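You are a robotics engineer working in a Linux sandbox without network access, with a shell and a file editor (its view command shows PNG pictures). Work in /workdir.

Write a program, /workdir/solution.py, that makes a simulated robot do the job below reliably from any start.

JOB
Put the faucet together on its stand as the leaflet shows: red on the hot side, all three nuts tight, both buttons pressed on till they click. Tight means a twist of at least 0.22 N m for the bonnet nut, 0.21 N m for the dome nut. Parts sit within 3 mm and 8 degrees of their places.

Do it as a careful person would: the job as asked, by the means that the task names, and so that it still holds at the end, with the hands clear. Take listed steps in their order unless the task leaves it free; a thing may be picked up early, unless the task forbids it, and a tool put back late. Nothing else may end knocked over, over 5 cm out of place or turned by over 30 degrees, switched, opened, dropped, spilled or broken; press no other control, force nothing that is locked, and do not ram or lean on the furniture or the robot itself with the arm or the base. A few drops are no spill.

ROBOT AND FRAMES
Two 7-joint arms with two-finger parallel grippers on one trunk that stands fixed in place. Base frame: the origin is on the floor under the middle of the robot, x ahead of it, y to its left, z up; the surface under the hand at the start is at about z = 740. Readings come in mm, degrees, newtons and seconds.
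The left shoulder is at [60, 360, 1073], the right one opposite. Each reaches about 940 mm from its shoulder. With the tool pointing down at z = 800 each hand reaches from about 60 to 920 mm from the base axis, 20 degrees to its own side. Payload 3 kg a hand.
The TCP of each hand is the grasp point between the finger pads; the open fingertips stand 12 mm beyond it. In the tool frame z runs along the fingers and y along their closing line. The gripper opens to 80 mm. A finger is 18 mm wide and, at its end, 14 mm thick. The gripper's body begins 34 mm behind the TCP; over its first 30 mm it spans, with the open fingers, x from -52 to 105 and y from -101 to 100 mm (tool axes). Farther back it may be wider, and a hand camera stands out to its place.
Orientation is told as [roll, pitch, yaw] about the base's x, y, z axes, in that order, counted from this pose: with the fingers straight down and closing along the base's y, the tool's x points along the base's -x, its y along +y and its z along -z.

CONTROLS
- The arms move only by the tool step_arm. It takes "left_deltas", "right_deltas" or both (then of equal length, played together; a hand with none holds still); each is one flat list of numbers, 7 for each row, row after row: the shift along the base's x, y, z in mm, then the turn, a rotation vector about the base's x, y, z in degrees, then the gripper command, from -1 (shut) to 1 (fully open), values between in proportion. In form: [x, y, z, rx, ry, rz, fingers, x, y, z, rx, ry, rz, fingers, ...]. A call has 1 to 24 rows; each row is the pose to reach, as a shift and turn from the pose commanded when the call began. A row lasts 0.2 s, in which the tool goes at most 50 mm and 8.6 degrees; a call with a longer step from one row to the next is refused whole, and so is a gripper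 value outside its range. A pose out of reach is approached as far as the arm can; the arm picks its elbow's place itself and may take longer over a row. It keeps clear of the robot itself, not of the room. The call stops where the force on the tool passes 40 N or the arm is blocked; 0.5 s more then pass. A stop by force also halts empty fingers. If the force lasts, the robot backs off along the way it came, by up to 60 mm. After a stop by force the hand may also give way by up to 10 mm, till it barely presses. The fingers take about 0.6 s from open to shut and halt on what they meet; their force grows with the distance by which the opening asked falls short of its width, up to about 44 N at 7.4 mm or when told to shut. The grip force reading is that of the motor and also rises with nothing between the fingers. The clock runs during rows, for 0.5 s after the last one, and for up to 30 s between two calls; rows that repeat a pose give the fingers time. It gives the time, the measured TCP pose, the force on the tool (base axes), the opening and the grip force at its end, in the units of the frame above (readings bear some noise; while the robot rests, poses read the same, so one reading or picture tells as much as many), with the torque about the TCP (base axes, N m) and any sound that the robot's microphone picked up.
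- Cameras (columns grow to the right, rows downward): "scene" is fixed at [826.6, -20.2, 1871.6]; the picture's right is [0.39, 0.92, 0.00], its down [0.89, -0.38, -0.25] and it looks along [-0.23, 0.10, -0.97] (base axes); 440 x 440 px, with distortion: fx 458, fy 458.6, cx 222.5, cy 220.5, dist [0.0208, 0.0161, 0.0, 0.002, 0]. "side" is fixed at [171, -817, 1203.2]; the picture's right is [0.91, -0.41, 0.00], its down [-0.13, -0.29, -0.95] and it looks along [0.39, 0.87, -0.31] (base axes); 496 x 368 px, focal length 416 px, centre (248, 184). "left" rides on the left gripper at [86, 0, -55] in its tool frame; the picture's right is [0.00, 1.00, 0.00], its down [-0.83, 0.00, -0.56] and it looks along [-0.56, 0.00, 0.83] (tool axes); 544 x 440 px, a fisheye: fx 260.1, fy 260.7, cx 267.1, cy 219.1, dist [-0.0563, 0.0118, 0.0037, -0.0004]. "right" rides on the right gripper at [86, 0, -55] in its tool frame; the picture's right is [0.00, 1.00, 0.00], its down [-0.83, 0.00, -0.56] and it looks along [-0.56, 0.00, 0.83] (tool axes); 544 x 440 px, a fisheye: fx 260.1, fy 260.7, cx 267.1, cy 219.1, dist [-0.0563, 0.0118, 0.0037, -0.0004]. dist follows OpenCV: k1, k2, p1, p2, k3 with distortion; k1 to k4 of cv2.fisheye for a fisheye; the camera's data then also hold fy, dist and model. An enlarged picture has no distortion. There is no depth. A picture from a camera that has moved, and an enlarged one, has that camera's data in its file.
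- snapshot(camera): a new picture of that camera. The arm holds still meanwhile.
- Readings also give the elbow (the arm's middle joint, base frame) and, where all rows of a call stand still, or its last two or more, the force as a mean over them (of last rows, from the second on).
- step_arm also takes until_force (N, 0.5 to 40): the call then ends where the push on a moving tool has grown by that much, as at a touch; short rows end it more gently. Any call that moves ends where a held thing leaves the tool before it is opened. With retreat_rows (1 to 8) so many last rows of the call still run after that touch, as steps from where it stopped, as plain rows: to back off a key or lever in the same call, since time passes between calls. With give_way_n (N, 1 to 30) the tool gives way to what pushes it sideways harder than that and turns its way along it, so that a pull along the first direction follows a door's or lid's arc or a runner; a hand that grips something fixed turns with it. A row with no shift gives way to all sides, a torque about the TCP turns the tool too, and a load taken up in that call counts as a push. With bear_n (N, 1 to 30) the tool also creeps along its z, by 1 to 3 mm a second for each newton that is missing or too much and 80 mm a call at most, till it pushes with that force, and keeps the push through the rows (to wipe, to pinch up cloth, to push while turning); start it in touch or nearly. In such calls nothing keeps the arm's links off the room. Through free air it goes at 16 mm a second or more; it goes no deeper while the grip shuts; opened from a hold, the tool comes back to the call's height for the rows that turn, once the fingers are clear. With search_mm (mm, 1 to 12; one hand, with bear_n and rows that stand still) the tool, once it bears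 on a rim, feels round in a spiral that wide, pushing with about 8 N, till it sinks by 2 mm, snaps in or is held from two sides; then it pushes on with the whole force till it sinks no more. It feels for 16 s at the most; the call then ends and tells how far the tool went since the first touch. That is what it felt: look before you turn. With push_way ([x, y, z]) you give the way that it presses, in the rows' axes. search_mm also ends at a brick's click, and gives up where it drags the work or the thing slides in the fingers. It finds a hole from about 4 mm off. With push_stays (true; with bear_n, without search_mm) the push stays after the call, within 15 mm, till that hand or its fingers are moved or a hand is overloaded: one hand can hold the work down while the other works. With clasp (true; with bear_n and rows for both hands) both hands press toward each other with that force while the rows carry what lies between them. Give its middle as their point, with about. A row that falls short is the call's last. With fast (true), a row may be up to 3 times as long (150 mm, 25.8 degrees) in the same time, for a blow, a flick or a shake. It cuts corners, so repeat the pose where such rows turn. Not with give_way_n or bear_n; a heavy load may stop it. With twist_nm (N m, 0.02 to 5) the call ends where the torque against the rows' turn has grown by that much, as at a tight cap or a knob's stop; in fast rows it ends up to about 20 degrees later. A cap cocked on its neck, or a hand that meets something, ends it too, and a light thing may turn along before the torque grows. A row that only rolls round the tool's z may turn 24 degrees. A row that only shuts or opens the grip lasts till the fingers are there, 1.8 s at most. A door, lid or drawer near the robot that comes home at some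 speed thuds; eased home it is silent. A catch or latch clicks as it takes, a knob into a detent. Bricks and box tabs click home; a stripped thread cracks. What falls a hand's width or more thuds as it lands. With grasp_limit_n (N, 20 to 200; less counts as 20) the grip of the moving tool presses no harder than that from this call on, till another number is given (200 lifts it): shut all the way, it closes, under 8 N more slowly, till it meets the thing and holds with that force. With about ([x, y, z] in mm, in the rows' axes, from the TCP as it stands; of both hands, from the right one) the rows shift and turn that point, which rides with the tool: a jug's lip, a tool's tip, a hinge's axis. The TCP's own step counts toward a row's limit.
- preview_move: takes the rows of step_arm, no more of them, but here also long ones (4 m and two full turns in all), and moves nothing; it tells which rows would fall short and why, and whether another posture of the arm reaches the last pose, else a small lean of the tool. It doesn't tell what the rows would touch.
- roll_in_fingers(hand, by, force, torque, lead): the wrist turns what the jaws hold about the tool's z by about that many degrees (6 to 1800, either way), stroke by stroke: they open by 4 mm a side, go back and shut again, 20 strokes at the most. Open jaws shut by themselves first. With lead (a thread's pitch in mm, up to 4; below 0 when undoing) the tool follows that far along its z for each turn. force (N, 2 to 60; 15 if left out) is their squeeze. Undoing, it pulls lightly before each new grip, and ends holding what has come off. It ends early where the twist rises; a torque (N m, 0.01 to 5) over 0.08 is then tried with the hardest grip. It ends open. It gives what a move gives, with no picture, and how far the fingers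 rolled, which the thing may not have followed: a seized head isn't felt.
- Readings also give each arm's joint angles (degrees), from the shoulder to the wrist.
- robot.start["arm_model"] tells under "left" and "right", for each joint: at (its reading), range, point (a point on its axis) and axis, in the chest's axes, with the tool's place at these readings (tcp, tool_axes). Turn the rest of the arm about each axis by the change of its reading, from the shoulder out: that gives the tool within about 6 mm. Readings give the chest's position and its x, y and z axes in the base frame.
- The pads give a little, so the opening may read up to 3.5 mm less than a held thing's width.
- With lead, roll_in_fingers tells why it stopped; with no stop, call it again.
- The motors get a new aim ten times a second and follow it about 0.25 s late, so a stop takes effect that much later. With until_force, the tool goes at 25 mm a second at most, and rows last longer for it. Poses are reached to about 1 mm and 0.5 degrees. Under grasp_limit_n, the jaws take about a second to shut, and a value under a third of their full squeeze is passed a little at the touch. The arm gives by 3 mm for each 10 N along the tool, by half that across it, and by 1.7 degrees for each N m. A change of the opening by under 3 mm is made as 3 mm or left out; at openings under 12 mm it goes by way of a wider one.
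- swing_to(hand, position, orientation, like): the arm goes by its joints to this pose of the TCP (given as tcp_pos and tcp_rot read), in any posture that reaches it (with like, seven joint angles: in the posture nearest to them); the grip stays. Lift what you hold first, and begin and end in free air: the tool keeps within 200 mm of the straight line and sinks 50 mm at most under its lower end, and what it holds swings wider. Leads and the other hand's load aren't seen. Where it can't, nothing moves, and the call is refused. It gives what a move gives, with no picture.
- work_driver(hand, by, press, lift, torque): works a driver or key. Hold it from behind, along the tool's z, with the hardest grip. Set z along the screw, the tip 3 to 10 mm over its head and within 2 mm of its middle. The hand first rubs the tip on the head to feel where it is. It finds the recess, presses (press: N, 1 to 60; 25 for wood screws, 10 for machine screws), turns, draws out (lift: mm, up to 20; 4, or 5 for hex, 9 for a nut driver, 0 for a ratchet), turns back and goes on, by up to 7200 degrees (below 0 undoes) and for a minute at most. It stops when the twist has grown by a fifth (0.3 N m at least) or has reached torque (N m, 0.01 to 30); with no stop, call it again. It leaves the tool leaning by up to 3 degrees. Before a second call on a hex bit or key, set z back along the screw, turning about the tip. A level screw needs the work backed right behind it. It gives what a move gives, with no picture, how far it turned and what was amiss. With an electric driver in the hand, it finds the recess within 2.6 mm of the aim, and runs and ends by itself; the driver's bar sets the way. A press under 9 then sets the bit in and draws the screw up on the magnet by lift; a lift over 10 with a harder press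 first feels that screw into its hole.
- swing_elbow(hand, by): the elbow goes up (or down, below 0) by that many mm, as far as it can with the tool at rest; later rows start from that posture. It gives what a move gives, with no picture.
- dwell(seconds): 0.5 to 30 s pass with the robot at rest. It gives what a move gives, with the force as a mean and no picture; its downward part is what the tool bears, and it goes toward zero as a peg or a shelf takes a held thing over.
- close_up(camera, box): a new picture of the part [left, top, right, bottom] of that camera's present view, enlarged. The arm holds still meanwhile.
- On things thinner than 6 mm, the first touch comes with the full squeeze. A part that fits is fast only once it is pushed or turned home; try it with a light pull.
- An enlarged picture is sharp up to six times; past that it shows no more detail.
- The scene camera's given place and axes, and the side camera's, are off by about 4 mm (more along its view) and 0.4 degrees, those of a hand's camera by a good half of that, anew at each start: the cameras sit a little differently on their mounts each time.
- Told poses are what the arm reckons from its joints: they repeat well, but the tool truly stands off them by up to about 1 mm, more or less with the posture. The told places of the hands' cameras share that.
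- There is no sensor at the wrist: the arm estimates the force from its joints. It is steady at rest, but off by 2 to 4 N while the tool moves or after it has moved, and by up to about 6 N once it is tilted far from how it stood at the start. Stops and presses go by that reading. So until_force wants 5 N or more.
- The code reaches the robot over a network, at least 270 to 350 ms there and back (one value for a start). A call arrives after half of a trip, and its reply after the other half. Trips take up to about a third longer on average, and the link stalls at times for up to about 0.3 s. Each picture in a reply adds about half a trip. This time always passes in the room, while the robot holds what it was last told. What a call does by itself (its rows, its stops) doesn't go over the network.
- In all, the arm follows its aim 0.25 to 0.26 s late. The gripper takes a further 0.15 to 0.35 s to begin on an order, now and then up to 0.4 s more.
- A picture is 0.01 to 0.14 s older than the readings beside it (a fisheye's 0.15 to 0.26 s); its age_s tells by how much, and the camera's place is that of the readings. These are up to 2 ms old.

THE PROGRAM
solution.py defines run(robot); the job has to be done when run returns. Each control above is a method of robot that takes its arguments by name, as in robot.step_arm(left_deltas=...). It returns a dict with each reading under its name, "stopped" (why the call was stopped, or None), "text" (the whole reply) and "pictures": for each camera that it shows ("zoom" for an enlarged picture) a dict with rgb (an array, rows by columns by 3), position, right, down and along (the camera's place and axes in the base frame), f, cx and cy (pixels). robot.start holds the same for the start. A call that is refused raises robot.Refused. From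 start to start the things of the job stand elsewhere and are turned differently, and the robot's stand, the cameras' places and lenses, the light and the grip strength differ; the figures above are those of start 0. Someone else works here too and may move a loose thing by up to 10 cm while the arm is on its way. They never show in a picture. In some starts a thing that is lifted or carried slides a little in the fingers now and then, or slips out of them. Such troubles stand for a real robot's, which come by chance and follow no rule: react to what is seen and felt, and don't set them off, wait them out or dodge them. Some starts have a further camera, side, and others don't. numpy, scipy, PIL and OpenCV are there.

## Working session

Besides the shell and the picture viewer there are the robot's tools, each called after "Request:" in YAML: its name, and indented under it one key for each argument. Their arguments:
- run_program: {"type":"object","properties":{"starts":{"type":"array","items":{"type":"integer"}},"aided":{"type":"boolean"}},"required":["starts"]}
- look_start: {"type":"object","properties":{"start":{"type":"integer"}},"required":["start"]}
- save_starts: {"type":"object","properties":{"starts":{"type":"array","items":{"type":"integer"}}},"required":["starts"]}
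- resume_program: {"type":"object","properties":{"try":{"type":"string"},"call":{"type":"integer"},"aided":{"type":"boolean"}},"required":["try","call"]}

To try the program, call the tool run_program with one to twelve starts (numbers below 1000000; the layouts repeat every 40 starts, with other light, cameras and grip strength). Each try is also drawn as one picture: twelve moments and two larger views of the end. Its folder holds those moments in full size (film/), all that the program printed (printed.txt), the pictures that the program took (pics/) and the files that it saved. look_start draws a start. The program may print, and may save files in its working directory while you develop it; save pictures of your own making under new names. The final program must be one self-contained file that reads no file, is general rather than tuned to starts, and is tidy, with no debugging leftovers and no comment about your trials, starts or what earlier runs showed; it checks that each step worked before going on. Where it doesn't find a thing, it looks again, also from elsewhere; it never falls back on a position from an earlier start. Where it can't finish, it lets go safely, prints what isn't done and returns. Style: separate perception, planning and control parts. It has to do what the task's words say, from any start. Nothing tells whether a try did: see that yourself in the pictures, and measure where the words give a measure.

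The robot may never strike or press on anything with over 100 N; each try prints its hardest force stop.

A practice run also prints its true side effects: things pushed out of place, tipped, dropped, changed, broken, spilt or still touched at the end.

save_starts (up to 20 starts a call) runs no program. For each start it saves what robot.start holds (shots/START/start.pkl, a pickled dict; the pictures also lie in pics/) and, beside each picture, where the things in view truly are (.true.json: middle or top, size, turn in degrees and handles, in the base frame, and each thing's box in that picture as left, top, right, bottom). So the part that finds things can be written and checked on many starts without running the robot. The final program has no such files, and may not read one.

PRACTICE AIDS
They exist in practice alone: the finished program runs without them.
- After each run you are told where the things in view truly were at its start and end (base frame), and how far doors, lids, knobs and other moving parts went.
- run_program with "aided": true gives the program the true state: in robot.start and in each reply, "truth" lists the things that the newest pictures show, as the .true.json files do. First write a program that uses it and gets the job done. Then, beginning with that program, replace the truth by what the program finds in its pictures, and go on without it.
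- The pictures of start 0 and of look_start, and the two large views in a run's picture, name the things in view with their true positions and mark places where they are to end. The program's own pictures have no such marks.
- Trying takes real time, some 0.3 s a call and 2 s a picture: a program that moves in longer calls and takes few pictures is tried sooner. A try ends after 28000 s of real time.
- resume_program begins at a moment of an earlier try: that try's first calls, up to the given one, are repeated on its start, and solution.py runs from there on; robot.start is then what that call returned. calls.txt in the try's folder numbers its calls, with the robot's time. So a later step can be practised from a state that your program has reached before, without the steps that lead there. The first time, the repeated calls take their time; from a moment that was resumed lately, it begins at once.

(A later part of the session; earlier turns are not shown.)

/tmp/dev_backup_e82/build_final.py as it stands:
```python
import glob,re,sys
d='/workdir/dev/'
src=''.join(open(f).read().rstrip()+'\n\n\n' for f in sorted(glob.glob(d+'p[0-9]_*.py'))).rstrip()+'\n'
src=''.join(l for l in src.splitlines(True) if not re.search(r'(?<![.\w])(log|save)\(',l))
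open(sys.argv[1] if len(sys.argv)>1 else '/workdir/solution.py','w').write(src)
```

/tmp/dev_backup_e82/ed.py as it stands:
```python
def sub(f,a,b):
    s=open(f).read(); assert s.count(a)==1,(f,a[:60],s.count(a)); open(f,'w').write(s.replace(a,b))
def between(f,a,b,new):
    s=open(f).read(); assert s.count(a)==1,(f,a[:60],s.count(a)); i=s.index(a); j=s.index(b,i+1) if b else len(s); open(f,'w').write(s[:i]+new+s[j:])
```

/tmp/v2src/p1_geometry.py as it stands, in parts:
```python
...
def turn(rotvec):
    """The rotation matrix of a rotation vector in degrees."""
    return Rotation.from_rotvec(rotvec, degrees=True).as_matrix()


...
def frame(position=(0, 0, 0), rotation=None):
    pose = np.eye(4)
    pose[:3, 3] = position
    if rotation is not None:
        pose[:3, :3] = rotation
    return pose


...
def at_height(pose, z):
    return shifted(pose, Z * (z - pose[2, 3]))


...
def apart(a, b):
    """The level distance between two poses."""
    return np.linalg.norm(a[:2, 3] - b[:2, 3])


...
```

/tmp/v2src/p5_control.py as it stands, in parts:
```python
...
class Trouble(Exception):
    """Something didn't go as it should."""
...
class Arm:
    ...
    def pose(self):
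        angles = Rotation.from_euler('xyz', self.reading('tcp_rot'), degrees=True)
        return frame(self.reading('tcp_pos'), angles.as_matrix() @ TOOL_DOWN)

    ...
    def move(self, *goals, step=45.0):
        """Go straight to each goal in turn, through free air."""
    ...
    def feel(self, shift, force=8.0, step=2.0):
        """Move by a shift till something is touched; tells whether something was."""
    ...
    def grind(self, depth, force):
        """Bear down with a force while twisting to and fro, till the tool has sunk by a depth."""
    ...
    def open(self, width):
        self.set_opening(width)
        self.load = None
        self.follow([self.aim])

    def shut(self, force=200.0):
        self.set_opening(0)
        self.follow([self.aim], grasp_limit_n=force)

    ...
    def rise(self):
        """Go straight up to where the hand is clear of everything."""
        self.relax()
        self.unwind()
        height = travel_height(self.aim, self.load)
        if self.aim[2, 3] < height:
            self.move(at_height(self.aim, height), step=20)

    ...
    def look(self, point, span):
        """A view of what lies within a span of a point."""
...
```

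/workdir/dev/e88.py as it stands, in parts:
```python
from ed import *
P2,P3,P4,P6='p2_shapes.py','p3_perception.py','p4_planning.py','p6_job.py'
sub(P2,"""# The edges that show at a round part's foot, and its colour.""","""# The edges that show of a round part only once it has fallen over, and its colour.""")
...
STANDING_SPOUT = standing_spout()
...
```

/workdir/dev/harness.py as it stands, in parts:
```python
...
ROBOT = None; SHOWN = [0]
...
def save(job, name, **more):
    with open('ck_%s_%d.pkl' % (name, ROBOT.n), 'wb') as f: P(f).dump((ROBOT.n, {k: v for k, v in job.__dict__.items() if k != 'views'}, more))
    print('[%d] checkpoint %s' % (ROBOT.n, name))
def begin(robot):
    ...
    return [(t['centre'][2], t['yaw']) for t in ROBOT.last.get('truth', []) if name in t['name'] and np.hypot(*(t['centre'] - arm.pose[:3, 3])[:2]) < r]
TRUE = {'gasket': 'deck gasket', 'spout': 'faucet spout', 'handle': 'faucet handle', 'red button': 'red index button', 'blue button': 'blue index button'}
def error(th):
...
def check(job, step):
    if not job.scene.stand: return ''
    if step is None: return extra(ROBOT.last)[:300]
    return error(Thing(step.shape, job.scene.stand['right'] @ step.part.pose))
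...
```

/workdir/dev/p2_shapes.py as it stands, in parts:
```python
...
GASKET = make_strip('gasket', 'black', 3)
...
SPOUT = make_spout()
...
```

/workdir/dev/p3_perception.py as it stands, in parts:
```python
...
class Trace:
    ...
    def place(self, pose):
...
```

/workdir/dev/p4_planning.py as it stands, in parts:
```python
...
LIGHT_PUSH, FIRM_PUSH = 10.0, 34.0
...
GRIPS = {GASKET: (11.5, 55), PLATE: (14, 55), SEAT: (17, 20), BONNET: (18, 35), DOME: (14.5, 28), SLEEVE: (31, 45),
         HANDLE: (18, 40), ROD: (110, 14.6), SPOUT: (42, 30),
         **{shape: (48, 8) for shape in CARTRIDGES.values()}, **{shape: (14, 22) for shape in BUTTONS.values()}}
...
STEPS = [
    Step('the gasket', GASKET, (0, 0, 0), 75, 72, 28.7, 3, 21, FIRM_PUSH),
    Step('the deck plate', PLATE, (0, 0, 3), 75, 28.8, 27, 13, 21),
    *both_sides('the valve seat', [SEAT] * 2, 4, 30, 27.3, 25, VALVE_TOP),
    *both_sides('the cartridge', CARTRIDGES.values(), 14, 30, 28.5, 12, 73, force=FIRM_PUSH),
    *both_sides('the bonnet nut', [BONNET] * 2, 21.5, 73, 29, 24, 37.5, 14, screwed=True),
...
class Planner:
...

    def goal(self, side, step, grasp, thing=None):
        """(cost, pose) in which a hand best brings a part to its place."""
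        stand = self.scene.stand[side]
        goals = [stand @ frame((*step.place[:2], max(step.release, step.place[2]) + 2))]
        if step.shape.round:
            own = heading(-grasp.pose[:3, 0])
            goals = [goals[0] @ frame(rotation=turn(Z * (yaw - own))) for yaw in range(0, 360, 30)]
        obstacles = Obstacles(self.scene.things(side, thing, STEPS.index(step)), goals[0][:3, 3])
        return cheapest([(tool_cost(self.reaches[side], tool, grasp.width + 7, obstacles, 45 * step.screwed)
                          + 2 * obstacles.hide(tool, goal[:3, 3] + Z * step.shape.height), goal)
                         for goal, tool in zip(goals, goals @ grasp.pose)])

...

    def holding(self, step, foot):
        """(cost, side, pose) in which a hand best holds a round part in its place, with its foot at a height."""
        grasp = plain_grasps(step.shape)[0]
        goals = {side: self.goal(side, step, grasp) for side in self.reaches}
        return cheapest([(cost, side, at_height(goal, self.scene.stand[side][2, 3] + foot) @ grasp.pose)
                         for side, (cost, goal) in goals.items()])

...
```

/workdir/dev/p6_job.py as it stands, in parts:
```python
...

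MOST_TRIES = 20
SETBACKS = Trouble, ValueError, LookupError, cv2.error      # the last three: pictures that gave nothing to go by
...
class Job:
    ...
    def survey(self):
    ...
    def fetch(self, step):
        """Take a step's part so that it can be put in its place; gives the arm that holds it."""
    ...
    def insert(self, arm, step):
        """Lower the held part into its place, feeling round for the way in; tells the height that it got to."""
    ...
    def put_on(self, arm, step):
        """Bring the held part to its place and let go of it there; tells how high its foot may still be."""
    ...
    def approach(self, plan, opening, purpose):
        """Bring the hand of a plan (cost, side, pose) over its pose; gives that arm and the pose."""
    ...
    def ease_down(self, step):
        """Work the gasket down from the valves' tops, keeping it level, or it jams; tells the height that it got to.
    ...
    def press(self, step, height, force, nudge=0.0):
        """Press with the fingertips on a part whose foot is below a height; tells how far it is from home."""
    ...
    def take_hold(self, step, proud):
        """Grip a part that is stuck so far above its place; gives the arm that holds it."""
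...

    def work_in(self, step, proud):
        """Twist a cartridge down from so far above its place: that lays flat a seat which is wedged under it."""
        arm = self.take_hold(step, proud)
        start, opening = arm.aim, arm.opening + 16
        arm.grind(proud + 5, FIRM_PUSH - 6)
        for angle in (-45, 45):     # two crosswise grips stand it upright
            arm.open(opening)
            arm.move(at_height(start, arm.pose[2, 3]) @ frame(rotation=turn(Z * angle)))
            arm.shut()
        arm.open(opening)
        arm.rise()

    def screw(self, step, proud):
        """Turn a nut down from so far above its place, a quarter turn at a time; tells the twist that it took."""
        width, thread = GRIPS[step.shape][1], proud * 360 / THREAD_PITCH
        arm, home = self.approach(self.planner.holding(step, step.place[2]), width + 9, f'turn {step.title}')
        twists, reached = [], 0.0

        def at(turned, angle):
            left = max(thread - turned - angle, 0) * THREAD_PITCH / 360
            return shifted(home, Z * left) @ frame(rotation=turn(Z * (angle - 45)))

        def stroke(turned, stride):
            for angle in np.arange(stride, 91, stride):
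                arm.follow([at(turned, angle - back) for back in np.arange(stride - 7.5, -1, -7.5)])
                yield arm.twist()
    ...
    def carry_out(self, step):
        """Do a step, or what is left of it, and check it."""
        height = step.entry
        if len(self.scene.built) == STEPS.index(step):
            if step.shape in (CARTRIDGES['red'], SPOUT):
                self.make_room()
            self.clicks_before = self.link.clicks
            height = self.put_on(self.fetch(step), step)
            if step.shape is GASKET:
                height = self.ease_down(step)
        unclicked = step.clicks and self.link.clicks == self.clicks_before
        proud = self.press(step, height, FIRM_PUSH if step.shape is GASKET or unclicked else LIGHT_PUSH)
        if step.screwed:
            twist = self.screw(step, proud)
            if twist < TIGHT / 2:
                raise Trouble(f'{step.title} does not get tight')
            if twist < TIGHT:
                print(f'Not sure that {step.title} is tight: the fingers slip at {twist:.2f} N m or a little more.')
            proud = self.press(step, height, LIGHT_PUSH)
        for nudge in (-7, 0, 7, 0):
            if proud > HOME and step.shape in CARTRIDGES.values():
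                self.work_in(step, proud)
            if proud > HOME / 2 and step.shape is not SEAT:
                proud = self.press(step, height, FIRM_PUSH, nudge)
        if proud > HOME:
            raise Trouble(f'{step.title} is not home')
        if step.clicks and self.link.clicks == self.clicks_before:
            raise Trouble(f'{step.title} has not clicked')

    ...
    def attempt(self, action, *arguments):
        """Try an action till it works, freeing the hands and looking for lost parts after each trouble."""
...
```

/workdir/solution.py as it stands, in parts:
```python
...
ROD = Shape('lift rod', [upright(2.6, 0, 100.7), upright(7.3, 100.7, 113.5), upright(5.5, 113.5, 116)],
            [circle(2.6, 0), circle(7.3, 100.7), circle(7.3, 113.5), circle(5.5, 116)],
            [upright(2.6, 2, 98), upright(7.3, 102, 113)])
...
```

```bash
cd /workdir/dev; f=$(grep -l "pressed the lift rod" /workdir/runs/0[3-6]*/printed.txt | tail -1); echo $f; grep -n "pick lift rod" -A22 $f | tail -24 | cut -c1-220; for f in $(grep -l "pressed the lift rod" /workdir/runs/0[3-6]*/printed.txt); do ls $(dirname $f)/ck_step16* 2>/dev/null; done | tail -12; grep -n "def drive" -A22 p5_control.py; grep -n "def open" -A12 p5_control.py
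```

```text
/workdir/runs/058_start93/printed.txt
327:[1454] pick lift rod@[ 724.4 -372.   752. ] y-16.6 t0.0 s0.00 right yaw 43 lean 0 cost 2.19
328-Trouble: the lift rod has moved.
329-[1457] TROUBLE 2.30 times; it has an f, cx and cy of its own 
330:[1459] pick lift rod@[ 729.5 -373.1  752. ] y-16.6 t3.9 s0.00 right yaw 43 lean 4 cost 2.17
331-[1468]   gripped 13.90 43.1
332-[1470]   in hand lift rod@[ 727.  -370.8  752.9] y-16.6 t4.1 s0.78 shift [-0.02  0.   -0.81] turn 0.00 err [1.3 0.5 0.8] tilt 4
333-[1474]   in hand lift rod@[ 725.  -370.1  897.8] y-16.7 t3.5 s0.73 shift [0.44 0.19 0.39] turn 0.24 err [0.1 0.  0.6] tilt 4
334-[1478]   in hand lift rod@[647.2 -99.9 876.7] y-0.3 t0.1 s0.75 shift [0.1  0.41 0.14] turn 0.22 err [0.1 1.1 0.7] tilt 1
335-[1480]   aligned 0 [ 0.28  0.06 -0.08] [ 0.03 -0.01 -0.08]
336-[1486]     drive [-0.32 -0.14 -0.28] [-0.7  2.1  0.2]
337-[1486]   sank to -11.28 [0. 0. 0.]
338-[1489]     drive [0.68 0.56 2.42] [-2.2  2.3  9.4]
339-[1490]   released at -11.58 clicks 2
340-[1496]     drive [-0.03 -0.02  4.6 ] [0.8 4.  0.7]
341-[1497]   pressed the lift rod right 0.60 clicks 2 err [-1.  -0.7  0. ] tilt 3
342-[1497] checkpoint step17
343-                                                                                                                                                                                                                        
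344-UNDONE [] clock 2959.6
/workdir/runs/046_start18/ck_step16_1078.pkl
/workdir/runs/054_start14/ck_step16_1137.pkl
/workdir/runs/054_start15/ck_step16_1111.pkl
/workdir/runs/054_start17/ck_step16_1420.pkl
/workdir/runs/054_start19/ck_step16_1178.pkl
/workdir/runs/054_start42/ck_step16_1208.pkl
/workdir/runs/054_start43/ck_step16_1175.pkl
/workdir/runs/054_start47/ck_step16_1144.pkl
/workdir/runs/057_start41/ck_step16_1273.pkl
/workdir/runs/057_start50/ck_step16_1240.pkl
/workdir/runs/057_start51/ck_step16_1338.pkl
/workdir/runs/058_start93/ck_step16_1454.pkl
173:    def drive(self, tool, force):
174-        """Push the tool straight down to a pose, as far as a force takes it; tells how far it fell short."""
175-        rest = self.reading('force')[2]
176-        for _ in range(int((self.pose - tool)[2, 3] / 8) + 8):
177-            miss, spare = (tool - self.pose)[:3, 3], force - (self.reading('force')[2] - rest)
178-            if miss[2] > -0.5 or spare < 1:
179-                break
180-            depth = max(miss[2], -10 if spare > 5 else -0.4 * spare)
181-            lead = (self.aim - tool)[:2, 3]
182-            aside = np.clip(lead + np.clip(0.7 * miss[:2], -0.8, 0.8), -1.8, 1.8) - lead
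183-            if self.feel(np.append(aside, depth), max(5.0, spare), 1.5):
184-                break
185-        log('    drive', (self.pose - tool)[:3, 3], self.reading('force'))
186-        self.relax()
187-        return (self.pose - tool)[2, 3]
188-
189-    def wiggle(self, tool, radius):
190-        """Bear down on something while going round a pose and twisting; tells how far above the pose that ends."""
191-        centre = at_height(tool, self.pose[2, 3] - 13)
192-        rounds = [frame(centre[:3, 3] + turn(Z * 45 * k) @ X * radius, turn(Z * radius / 2 * np.sin(k)) @ tool[:3, :3])
193-                  for k in range(16)]
194-        self.follow([*self.reach.route(self.aim, centre, 4.5), *rounds, centre])
195-        log('    wiggled', radius, (self.pose - tool)[:3, 3], self.reading('force'))
62:    def opening(self):
63-        return float(self.reading('opening'))
64-
65-    @property
66-    def hand(self):
67-        return Thing(gripper(self.opening), self.pose)
68-
69-    @property
70-    def held(self):
71-        return Thing(self.load.shape, self.pose @ self.load.pose)
72-
73-    @property
74-    def wound(self):
--
223:    def open(self, width):
224-        self.set_opening(width)
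225-        self.load = None
226-        self.follow([self.aim])
227-
228-    def shut(self, force=200.0):
229-        self.set_opening(0)
230-        self.follow([self.aim], grasp_limit_n=force)
231-
232-    def grip(self, thing, width):
233-        """Shut the fingers on a thing."""
234-        self.shut()
235-        self.width = width
```

```bash
cd /workdir/dev; export OMP_NUM_THREADS=1; cat > e89.py <<'E'
from ed import *
P6='p6_job.py'
sub(P6,'''    def work_in(self, step, proud):
        """Twist a cartridge down from so far above its place: that lays flat a seat which is wedged under it."""
        arm = self.take_hold(step, proud)
        start, opening = arm.aim, arm.opening + 16
        arm.grind(proud + 5, FIRM_PUSH - 6)
        for angle in (-45, 45):     # two crosswise grips stand it upright
            arm.open(opening)
            arm.move(at_height(start, arm.pose[2, 3]) @ frame(rotation=turn(Z * angle)))
            arm.shut()
        arm.open(opening)
        arm.rise()
''','''    def work_in(self, step, proud):
        """Twist a cartridge down from so far above its place: that lays flat a seat which is wedged under it."""
        arm = self.take_hold(step, proud)
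        start, opening = arm.aim, arm.opening + 16
        arm.grind(proud + 5, FIRM_PUSH - 6)
        arm.open(opening)
        self.stand_upright(arm, step, at_height(start, arm.pose[2, 3]), opening)

    def stand_upright(self, arm, step, tool, opening):
        """Centre a part's top under a pose of the open hand, by two crosswise grips."""
        for angle in (-45, 45):
            arm.move(tool @ frame(rotation=turn(Z * angle)))
            arm.shut()
            arm.open(GRIPS[step.shape][1] + 1)
            arm.open(opening)
        arm.rise()

    def centre(self, step):
        """Stand a part that is home in the middle of its play."""
        opening = GRIPS[step.shape][1] + 18
        arm, tool = self.approach(self.planner.holding(step, step.place[2], 45), opening, f'grip {step.title}')
        if arm.feel((tool - arm.aim)[:3, 3], 12, 4):
            raise Trouble(f'the fingers met something beside {step.title}')
        self.stand_upright(arm, step, tool, opening)
''')
P4='p4_planning.py'
sub(P4,'''    def goal(self, side, step, grasp, thing=None):
        """(cost, pose) in which a hand best brings a part to its place."""''','''    def goal(self, side, step, grasp, thing=None, room=0.0):
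        """(cost, pose) in which a hand best brings a part to its place, with room to twist by so many degrees."""''')
sub(P4,"obstacles, 45 * step.screwed)","obstacles, room or 45 * step.screwed)")
sub(P4,"def holding(self, step, foot):","def holding(self, step, foot, room=0.0):")
sub(P4,"goals = {side: self.goal(side, step, grasp) for side in self.reaches}","goals = {side: self.goal(side, step, grasp, None, room) for side in self.reaches}")
E
python e89.py; cat > xrod.py <<'E'
def run(robot):
    job, m = begin(robot)
    try:
        job.survey(); S, P = job.scene, job.planner
        spout, rod = [s for s in STEPS if s.shape is SPOUT][0], STEPS[-1]
        def do(step):
            h = job.put_on(job.fetch(step), step)
            if step.shape is GASKET: h = job.ease_down(step)
            if step is not rod: job.press(step, h, FIRM_PUSH if step.shape is GASKET else LIGHT_PUSH)
        def tell(tag):
            arm = min(job.arms, key=lambda a: apart(a.pose, S.stand['right'])); arm.look(S.stand['right'][:3, 3] + Z * 40, 90)
            print('ROD', tag, check(job, rod), [(t['centre'], t['yaw']) for t in ROBOT.last.get('truth', []) if t['name'] in ('lift rod', 'faucet spout')])
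        for step in (STEPS[0], STEPS[1], spout, rod): job.attempt(do, step)
        tell('released')
        for k in range(3):
            job.press(rod, 0, LIGHT_PUSH); tell('pressed')
            job.centre(rod); tell('centred')
    except Exception as e:
        import traceback; print(traceback.format_exc()); print(' ' * 4000); print('CRASH', repr(e)[:200])
E
python build.py xrod.py; python -c "
import sys; sys.path.insert(0,'/workdir'); import solution"; grep -n "def set_opening" -A12 p5_control.py;  grep -n "def feel" -A14 p5_control.py
```

```text
219:    def set_opening(self, width):
220-        """The fingers go to this opening during the next move."""
221-        self.fingers = float(np.clip(width / 40 - 1, -1, 1))
222-
223-    def open(self, width):
224-        self.set_opening(width)
225-        self.load = None
226-        self.follow([self.aim])
227-
228-    def shut(self, force=200.0):
229-        self.set_opening(0)
230-        self.follow([self.aim], grasp_limit_n=force)
231-
164:    def feel(self, shift, force=8.0, step=2.0):
165-        """Move by a shift till something is touched; tells whether something was."""
166-        start = self.aim
167-        stopped = self.follow(self.reach.route(start, shifted(start, shift), step), until_force=force)
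168-        if stopped and 'line' in stopped:
169-            way = unit(shift)
170-            self.aim = self.commanded = shifted(start, way * (way @ (self.pose - start)[:3, 3]))
171-        return bool(stopped)
172-
173-    def drive(self, tool, force):
174-        """Push the tool straight down to a pose, as far as a force takes it; tells how far it fell short."""
175-        rest = self.reading('force')[2]
176-        for _ in range(int((self.pose - tool)[2, 3] / 8) + 8):
177-            miss, spare = (tool - self.pose)[:3, 3], force - (self.reading('force')[2] - rest)
178-            if miss[2] > -0.5 or spare < 1:
```

Request:
run_program:
  starts: [35,39]
  aided: true

```text
start 35: the program ran to its end; ended at 556 s after 297 calls; force stops 0; side effects: none; picture: runs/074_start35/film.png
truly, at the start (base frame, mm): deck gasket middle [657.0, 270.0, 759.0], turned -94.0 degrees; deck plate middle [553.0, 392.0, 747.0], turned -172.0 degrees; valve seat middle [516.0, 58.0, 745.0], turned 140.0 degrees; red cartridge middle [501.0, 132.0, 770.0], turned 161.0 degrees; trim sleeve middle [772.0, -283.0, 755.0], turned -73.0 degrees; faucet handle middle [493.0, -391.0, 752.0], turned 123.0 degrees; valve seat middle [322.0, 260.0, 745.0], turned 170.0 degrees; blue cartridge middle [765.0, 75.0, 770.0], turned 56.0 degrees; trim sleeve middle [915.0, -252.0, 755.0], turned 119.0 degrees; faucet handle middle [767.0, -4.0, 752.0], turned 40.0 degrees; faucet spout middle [562.0, -286.0, 753.0], turned 174.0 degrees; lift rod middle [778.0, -171.0, 810.0], turned -99.0 degrees; bonnet nut middle [543.0, 267.0, 748.0], turned -1.0 degrees; red index button middle [541.0, -82.0, 745.0], turned -63.0 degrees; bonnet nut middle [405.0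, 180.0, 748.0], turned 70.0 degrees; blue index button middle [565.0, -208.0, 745.0], turned -24.0 degrees
truly, at the end (base frame, mm): deck gasket middle [629.0, 0.0, 791.0], turned -90.0 degrees; deck plate middle [629.0, 0.0, 800.0], turned -90.0 degrees; valve seat middle [516.0, 58.0, 745.0], turned 140.0 degrees; red cartridge middle [501.0, 132.0, 770.0], turned 161.0 degrees; trim sleeve middle [772.0, -283.0, 755.0], turned -73.0 degrees; faucet handle middle [493.0, -391.0, 752.0], turned 123.0 degrees; valve seat middle [322.0, 260.0, 745.0], turned 170.0 degrees; blue cartridge middle [765.0, 75.0, 770.0], turned 56.0 degrees; trim sleeve middle [915.0, -252.0, 755.0], turned 119.0 degrees; faucet handle middle [767.0, -4.0, 752.0], turned 40.0 degrees; faucet spout middle [581.0, -1.0, 838.0], turned -89.0 degrees; lift rod middle [648.0, 2.0, 836.0], turned -67.0 degrees; bonnet nut middle [543.0, 267.0, 748.0], turned -1.0 degrees; red index button middle [541.0, -82.0, 745.0], turned -63.0 degrees; bonnet nut middle [405.0, 180.0, 748.0], turned 70.0 degrees; blue index button middle [565.0, -208.0, 745.0], turned -24.0 degrees
55.1  128.4  149.3  -40.9   76.7    9. ] [  2.7 -39.3 -25.5 147.3 -16.5  70.1 -11.4]
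[175]   in hand spout@[626.    0.4 875.8] y-0.3 t1.1 s0.79 shift [ 0.32 -0.58  2.07] turn 1.05 err [ 1.3 -0.2 -2.4] tilt 0
[177]   aligned 0 [ 0.12 -0.1   0.11] [ 0.2  -0.01  0.26]
[184]     drive [-0.28 -0.1  -0.29] [-3.8 -2.3  1.9]
[185]   sank to 12.91 [0. 0. 0.]
[189]     drive [-0.48 -0.1   0.91] [-1.4  0.   2.3]
[189]   released at 12.41 clicks 0
[194]   unwound [  98.6   50.9 -131.8  150.1   37.3   73.3  -58.5] [-47.7 -37.4  18.3 147.8  12.1  68.8 -37.4]
[198]     drive [ 0.79 -0.08  4.2 ] [ 0.7 -0.2  8.8]
[200]   pressed the spout right 0.40 clicks 0 err [ 2.6  0.7 -1.9] tilt 2
[200] pick lift rod@[ 780.8 -171.3  752. ] y-8.5 t0.0 s0.00 right yaw 59 lean 0 cost 2.20
[209]   gripped 13.80 35.8
[211]   in hand lift rod@[ 781.4 -168.1  752.1] y-8.5 t1.6 s0.77 shift [-0.    0.   -0.07] turn 0.00 err [0.6 2.4 0.1] tilt 0
[215]   in hand lift rod@[ 779.8 -170.2  898.2] y-8.5 t0.3 s0.77 shift [ 2.41 -0.25 -0.3 ] turn 1.26 err [0.6 0.5 0.2] tilt 0
[219]   in hand lift rod@[647.9   0.  877. ] y22.5 t0.1 s0.81 shift [ 0.1  -0.36  0.83] turn 0.19 err [-0.3  1.   0. ] tilt 0
[223]   aligned 1 [ 0.09 -0.16  0.3 ] [ 0.18  0.01 -0.17]
[228]     drive [ 0.19  0.54 -0.1 ] [0.8 0.1 0.1]
[228]   sank to -11.10 [0. 0. 0.]
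[233]     drive [0.49 0.14 1.4 ] [-1.4 -0.7 10.2]
[234]   released at -12.60 clicks 0
ROD released err [-1.4  0.5  0. ] tilt 2 [([581.0, 0.0, 838.0], -90.0), ([649.0, 0.0, 836.0], -68.0)]
[242]     drive [0.39 0.46 4.2 ] [ 0.4 -0.6  9.2]
[244]   pressed the lift rod right 0.30 clicks 0 err [-1.4  0.5  0. ] tilt 2
ROD pressed err [-1.4  0.5  0. ] tilt 2 [([581.0, 0.0, 838.0], -90.0), ([649.0, 0.0, 836.0], -68.0)]
ROD centred err [ 0.6 -1.5  0. ] tilt 3 [([581.0, 0.0, 838.0], -90.0), ([647.0, 2.0, 836.0], -67.0)]
[263]     drive [ 1.89 -0.04  4.3 ] [ 0.1 -0.3  1.7]
[264]   pressed the lift rod right 0.30 clicks 0 err [ 0.6 -1.5  0. ] tilt 4
ROD pressed err [ 0.6 -1.5  0. ] tilt 4 [([581.0, -1.0, 838.0], -89.0), ([647.0, 2.0, 836.0], -67.0)]
ROD centred err [-0.4 -1.5  0. ] tilt 4 [([581.0, -1.0, 838.0], -89.0), ([648.0, 2.0, 836.0], -67.0)]
[283]     drive [ 1.09 -0.44  4.2 ] [ 0.3 -0.7  1.3]
[284]   pressed the lift rod right 0.20 clicks 0 err [-0.4 -1.5  0. ] tilt 4
ROD pressed err [-0.4 -1.5  0. ] tilt 4 [([581.0, -1.0, 838.0], -89.0), ([648.0, 2.0, 836.0], -67.0)]
ROD centred err [-0.4 -1.5  0. ] tilt 4 [([581.0, -1.0, 838.0], -89.0), ([648.0, 2.0, 836.0], -67.0)]

start 39: the program ran to its end; ended at 579 s after 301 calls; force stops 1, the hardest at 40 N; side effects: none; picture: runs/074_start39/film.png
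truly, at the start (base frame, mm): deck gasket middle [693.0, 50.0, 759.0], turned -81.0 degrees; deck plate middle [516.0, -21.0, 747.0], turned -71.0 degrees; valve seat middle [517.0, 101.0, 745.0], turned -81.0 degrees; red cartridge middle [463.0, -314.0, 770.0], turned 7.0 degrees; trim sleeve middle [553.0, -409.0, 755.0], turned -170.0 degrees; faucet handle middle [605.0, -581.0, 752.0], turned 36.0 degrees; valve seat middle [707.0, 224.0, 745.0], turned 86.0 degrees; blue cartridge middle [548.0, 151.0, 770.0], turned -42.0 degrees; trim sleeve middle [868.0, -600.0, 755.0], turned -45.0 degrees; faucet handle middle [746.0, -209.0, 752.0], turned -16.0 degrees; faucet spout middle [762.0, -109.0, 753.0], turned -13.0 degrees; lift rod middle [762.0, -360.0, 810.0], turned -93.0 degrees; bonnet nut middle [614.0, 19.0, 748.0], turned 84.0 degrees; red index button middle [497.0, -262.0, 745.0], turned 21.0 degrees; bonnet nut middle [618.0, 231.0, 748.0], turned 27.0 degrees; blue index button middle [830.0, -268.0, 745.0], turned -38.0 degrees
truly, at the end (base frame, mm): deck gasket middle [629.0, -201.0, 791.0], turned -90.0 degrees; deck plate middle [629.0, -200.0, 800.0], turned -90.0 degrees; valve seat middle [517.0, 101.0, 745.0], turned -81.0 degrees; red cartridge middle [463.0, -314.0, 770.0], turned 7.0 degrees; trim sleeve middle [553.0, -409.0, 755.0], turned -170.0 degrees; faucet handle middle [605.0, -581.0, 752.0], turned 36.0 degrees; valve seat middle [707.0, 224.0, 745.0], turned 86.0 degrees; blue cartridge middle [548.0, 151.0, 770.0], turned -42.0 degrees; trim sleeve middle [868.0, -600.0, 755.0], turned -45.0 degrees; faucet handle middle [746.0, -209.0, 752.0], turned -16.0 degrees; faucet spout middle [581.0, -200.0, 838.0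], turned -91.0 degrees; lift rod middle [645.0, -201.0, 836.0], turned -77.0 degrees; bonnet nut middle [614.0, 19.0, 748.0], turned 84.0 degrees; red index button middle [497.0, -262.0, 745.0], turned 21.0 degrees; bonnet nut middle [618.0, 231.0, 748.0], turned 27.0 degrees; blue index button middle [830.0, -268.0, 745.0], turned -38.0 degrees
 45
[177]   gripped 30.00 28.4
[178]   in hand spout@[549.1   1.4 981. ] y-31.4 t45.2 s0.80 shift [ 1.28  0.08 -2.26] turn 0.54 err [ 2.3 -0.5 -0.7] tilt 45
[182]   in hand spout@[ 625.2 -202.4  876.1] y-0.2 t0.7 s0.80 shift [0.44 1.17 0.97] turn 0.40 err [ 1.8 -2.3 -1.8] tilt 0
[186]   aligned 1 [ 0.27 -0.    0.03] [ 0.12  0.04 -0.07]
[194]     drive [-0.03 -0.4   0.03] [ 5.1 -4.5  0.7]
[195]   sank to 13.53 [0. 0. 0.]
[198]     drive [0.47 0.1  2.03] [-0.2 -0.8 -0.6]
[198]   released at 13.53 clicks 0
[204]     drive [1.22 0.73 4.7 ] [-1.1  0.1  1.3]
[205]   pressed the spout right 0.70 clicks 0 err [ 2.1 -1.6 -1.9] tilt 2
[205] pick lift rod@[ 763.8 -364.2  752. ] y-2.6 t0.0 s0.00 right yaw 42 lean 0 cost 1.94
[214]   gripped 14.10 28.5
[216]   in hand lift rod@[ 766.2 -359.9  752.2] y-2.6 t1.9 s0.75 shift [-0.    0.   -0.17] turn 0.00 err [ 1.7 -0.4  0.2] tilt 1
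[220]   in hand lift rod@[ 764.3 -362.4  898.2] y-2.6 t0.5 s0.78 shift [2.74 0.3  0.08] turn 1.44 err [ 0.7 -0.7  0.2] tilt 1
[224]   in hand lift rod@[ 647.1 -200.9  876.2] y14.8 t0.1 s0.78 shift [0.1  0.19 0.56] turn 0.11 err [-0.  -0.  -0.8] tilt 0
[228]   aligned 1 [ 0.07 -0.18 -0.49] [ 0.08  0.14 -0.04]
[233]     drive [ 0.27  0.22 -0.29] [-1.1  0.3  0. ]
[233]   sank to -11.29 [0. 0. 0.]
[237]     drive [0.17 0.12 1.61] [-1.3  1.1 10.5]
[238]   released at -12.39 clicks 0
ROD released err [ 1.  -0.8 -0. ] tilt 2 [([581.0, -199.0, 838.0], -91.0), ([646.0, -201.0, 836.0], -75.0)]
[246]     drive [ 0.62 -0.4   4.2 ] [-1.6  0.2 -0.2]
[247]   pressed the lift rod right 0.20 clicks 0 err [ 1.   0.2 -0. ] tilt 2
ROD pressed err [ 1.   0.2 -0. ] tilt 2 [([581.0, -199.0, 838.0], -91.0), ([646.0, -202.0, 836.0], -75.0)]
ROD centred err [ 2.  -0.8 -0. ] tilt 3 [([581.0, -199.0, 838.0], -91.0), ([645.0, -201.0, 836.0], -76.0)]
[265]     drive [ 0.52 -0.1   4.  ] [-1.9  1.2  8.7]
[267]   pressed the lift rod right 0.20 clicks 0 err [ 2.  -1.8 -0. ] tilt 3
ROD pressed err [ 2.  -1.8 -0. ] tilt 3 [([581.0, -199.0, 838.0], -91.0), ([645.0, -200.0, 836.0], -76.0)]
ROD centred err [ 2.  -1.8 -0. ] tilt 3 [([581.0, -199.0, 838.0], -91.0), ([645.0, -200.0, 836.0], -76.0)]
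[286]     drive [1.22 0.3  3.8 ] [-1.6 -0.9  9.6]
[288]   pressed the lift rod right -0.10 clicks 0 err [ 2.  -1.8 -0. ] tilt 3
ROD pressed err [ 2.  -1.8 -0. ] tilt 3 [([581.0, -199.0, 838.0], -91.0), ([645.0, -200.0, 836.0], -77.0)]
ROD centred err [ 2.  -0.8 -0. ] tilt 2 [([581.0, -200.0, 838.0], -91.0), ([645.0, -201.0, 836.0], -77.0)]
```

```bash
cd /workdir; grep -H "^ROD\|CRASH\|Trouble" runs/074*/printed.txt | cut -c10-230
```

```text
start35/printed.txt:ROD released err [-1.4  0.5  0. ] tilt 2 [([581.0, 0.0, 838.0], -90.0), ([649.0, 0.0, 836.0], -68.0)]
start35/printed.txt:ROD pressed err [-1.4  0.5  0. ] tilt 2 [([581.0, 0.0, 838.0], -90.0), ([649.0, 0.0, 836.0], -68.0)]
start35/printed.txt:ROD centred err [ 0.6 -1.5  0. ] tilt 3 [([581.0, 0.0, 838.0], -90.0), ([647.0, 2.0, 836.0], -67.0)]
start35/printed.txt:ROD pressed err [ 0.6 -1.5  0. ] tilt 4 [([581.0, -1.0, 838.0], -89.0), ([647.0, 2.0, 836.0], -67.0)]
start35/printed.txt:ROD centred err [-0.4 -1.5  0. ] tilt 4 [([581.0, -1.0, 838.0], -89.0), ([648.0, 2.0, 836.0], -67.0)]
start35/printed.txt:ROD pressed err [-0.4 -1.5  0. ] tilt 4 [([581.0, -1.0, 838.0], -89.0), ([648.0, 2.0, 836.0], -67.0)]
start35/printed.txt:ROD centred err [-0.4 -1.5  0. ] tilt 4 [([581.0, -1.0, 838.0], -89.0), ([648.0, 2.0, 836.0], -67.0)]
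start39/printed.txt:ROD released err [ 1.  -0.8 -0. ] tilt 2 [([581.0, -199.0, 838.0], -91.0), ([646.0, -201.0, 836.0], -75.0)]
start39/printed.txt:ROD pressed err [ 1.   0.2 -0. ] tilt 2 [([581.0, -199.0, 838.0], -91.0), ([646.0, -202.0, 836.0], -75.0)]
start39/printed.txt:ROD centred err [ 2.  -0.8 -0. ] tilt 3 [([581.0, -199.0, 838.0], -91.0), ([645.0, -201.0, 836.0], -76.0)]
start39/printed.txt:ROD pressed err [ 2.  -1.8 -0. ] tilt 3 [([581.0, -199.0, 838.0], -91.0), ([645.0, -200.0, 836.0], -76.0)]
start39/printed.txt:ROD centred err [ 2.  -1.8 -0. ] tilt 3 [([581.0, -199.0, 838.0], -91.0), ([645.0, -200.0, 836.0], -76.0)]
start39/printed.txt:ROD pressed err [ 2.  -1.8 -0. ] tilt 3 [([581.0, -199.0, 838.0], -91.0), ([645.0, -200.0, 836.0], -77.0)]
start39/printed.txt:ROD centred err [ 2.  -0.8 -0. ] tilt 2 [([581.0, -200.0, 838.0], -91.0), ([645.0, -201.0, 836.0], -77.0)]
```

```bash
cd /workdir/dev; export OMP_NUM_THREADS=1; cp /tmp/v2src/p*.py . ; sed -i '/^sub(.off.py/d; s/MOST_TRIES = 20/MOST_TRIES = 16/' e88.py; python e88.py && cat > e90.py <<'E'
from ed import *
sub('p6_job.py',"""                height = self.ease_down(step)
        unclicked""","""                height = self.ease_down(step)
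            if step.shape is ROD and abs(height - step.place[2]) < 1:       # felt to be home; a press would tilt it
                return
        unclicked""")
E
python e90.py && python build_final.py && cd /workdir && awk 'length>120' solution.py && python -c "import solution; print('ok', solution.MOST_TRIES, solution.STANDING_SPOUT.name)" && grep -c "log(\|save(" solution.py; python -m pyflakes solution.py 2>/dev/null | head -5; diff /tmp/final_v2.py solution.py | grep -c '^[<>]'; grep -n "def centre\b\|stand_upright" solution.py; cp solution.py /tmp/final_v3.py
```

```text
ok 16 spout
2
96
```

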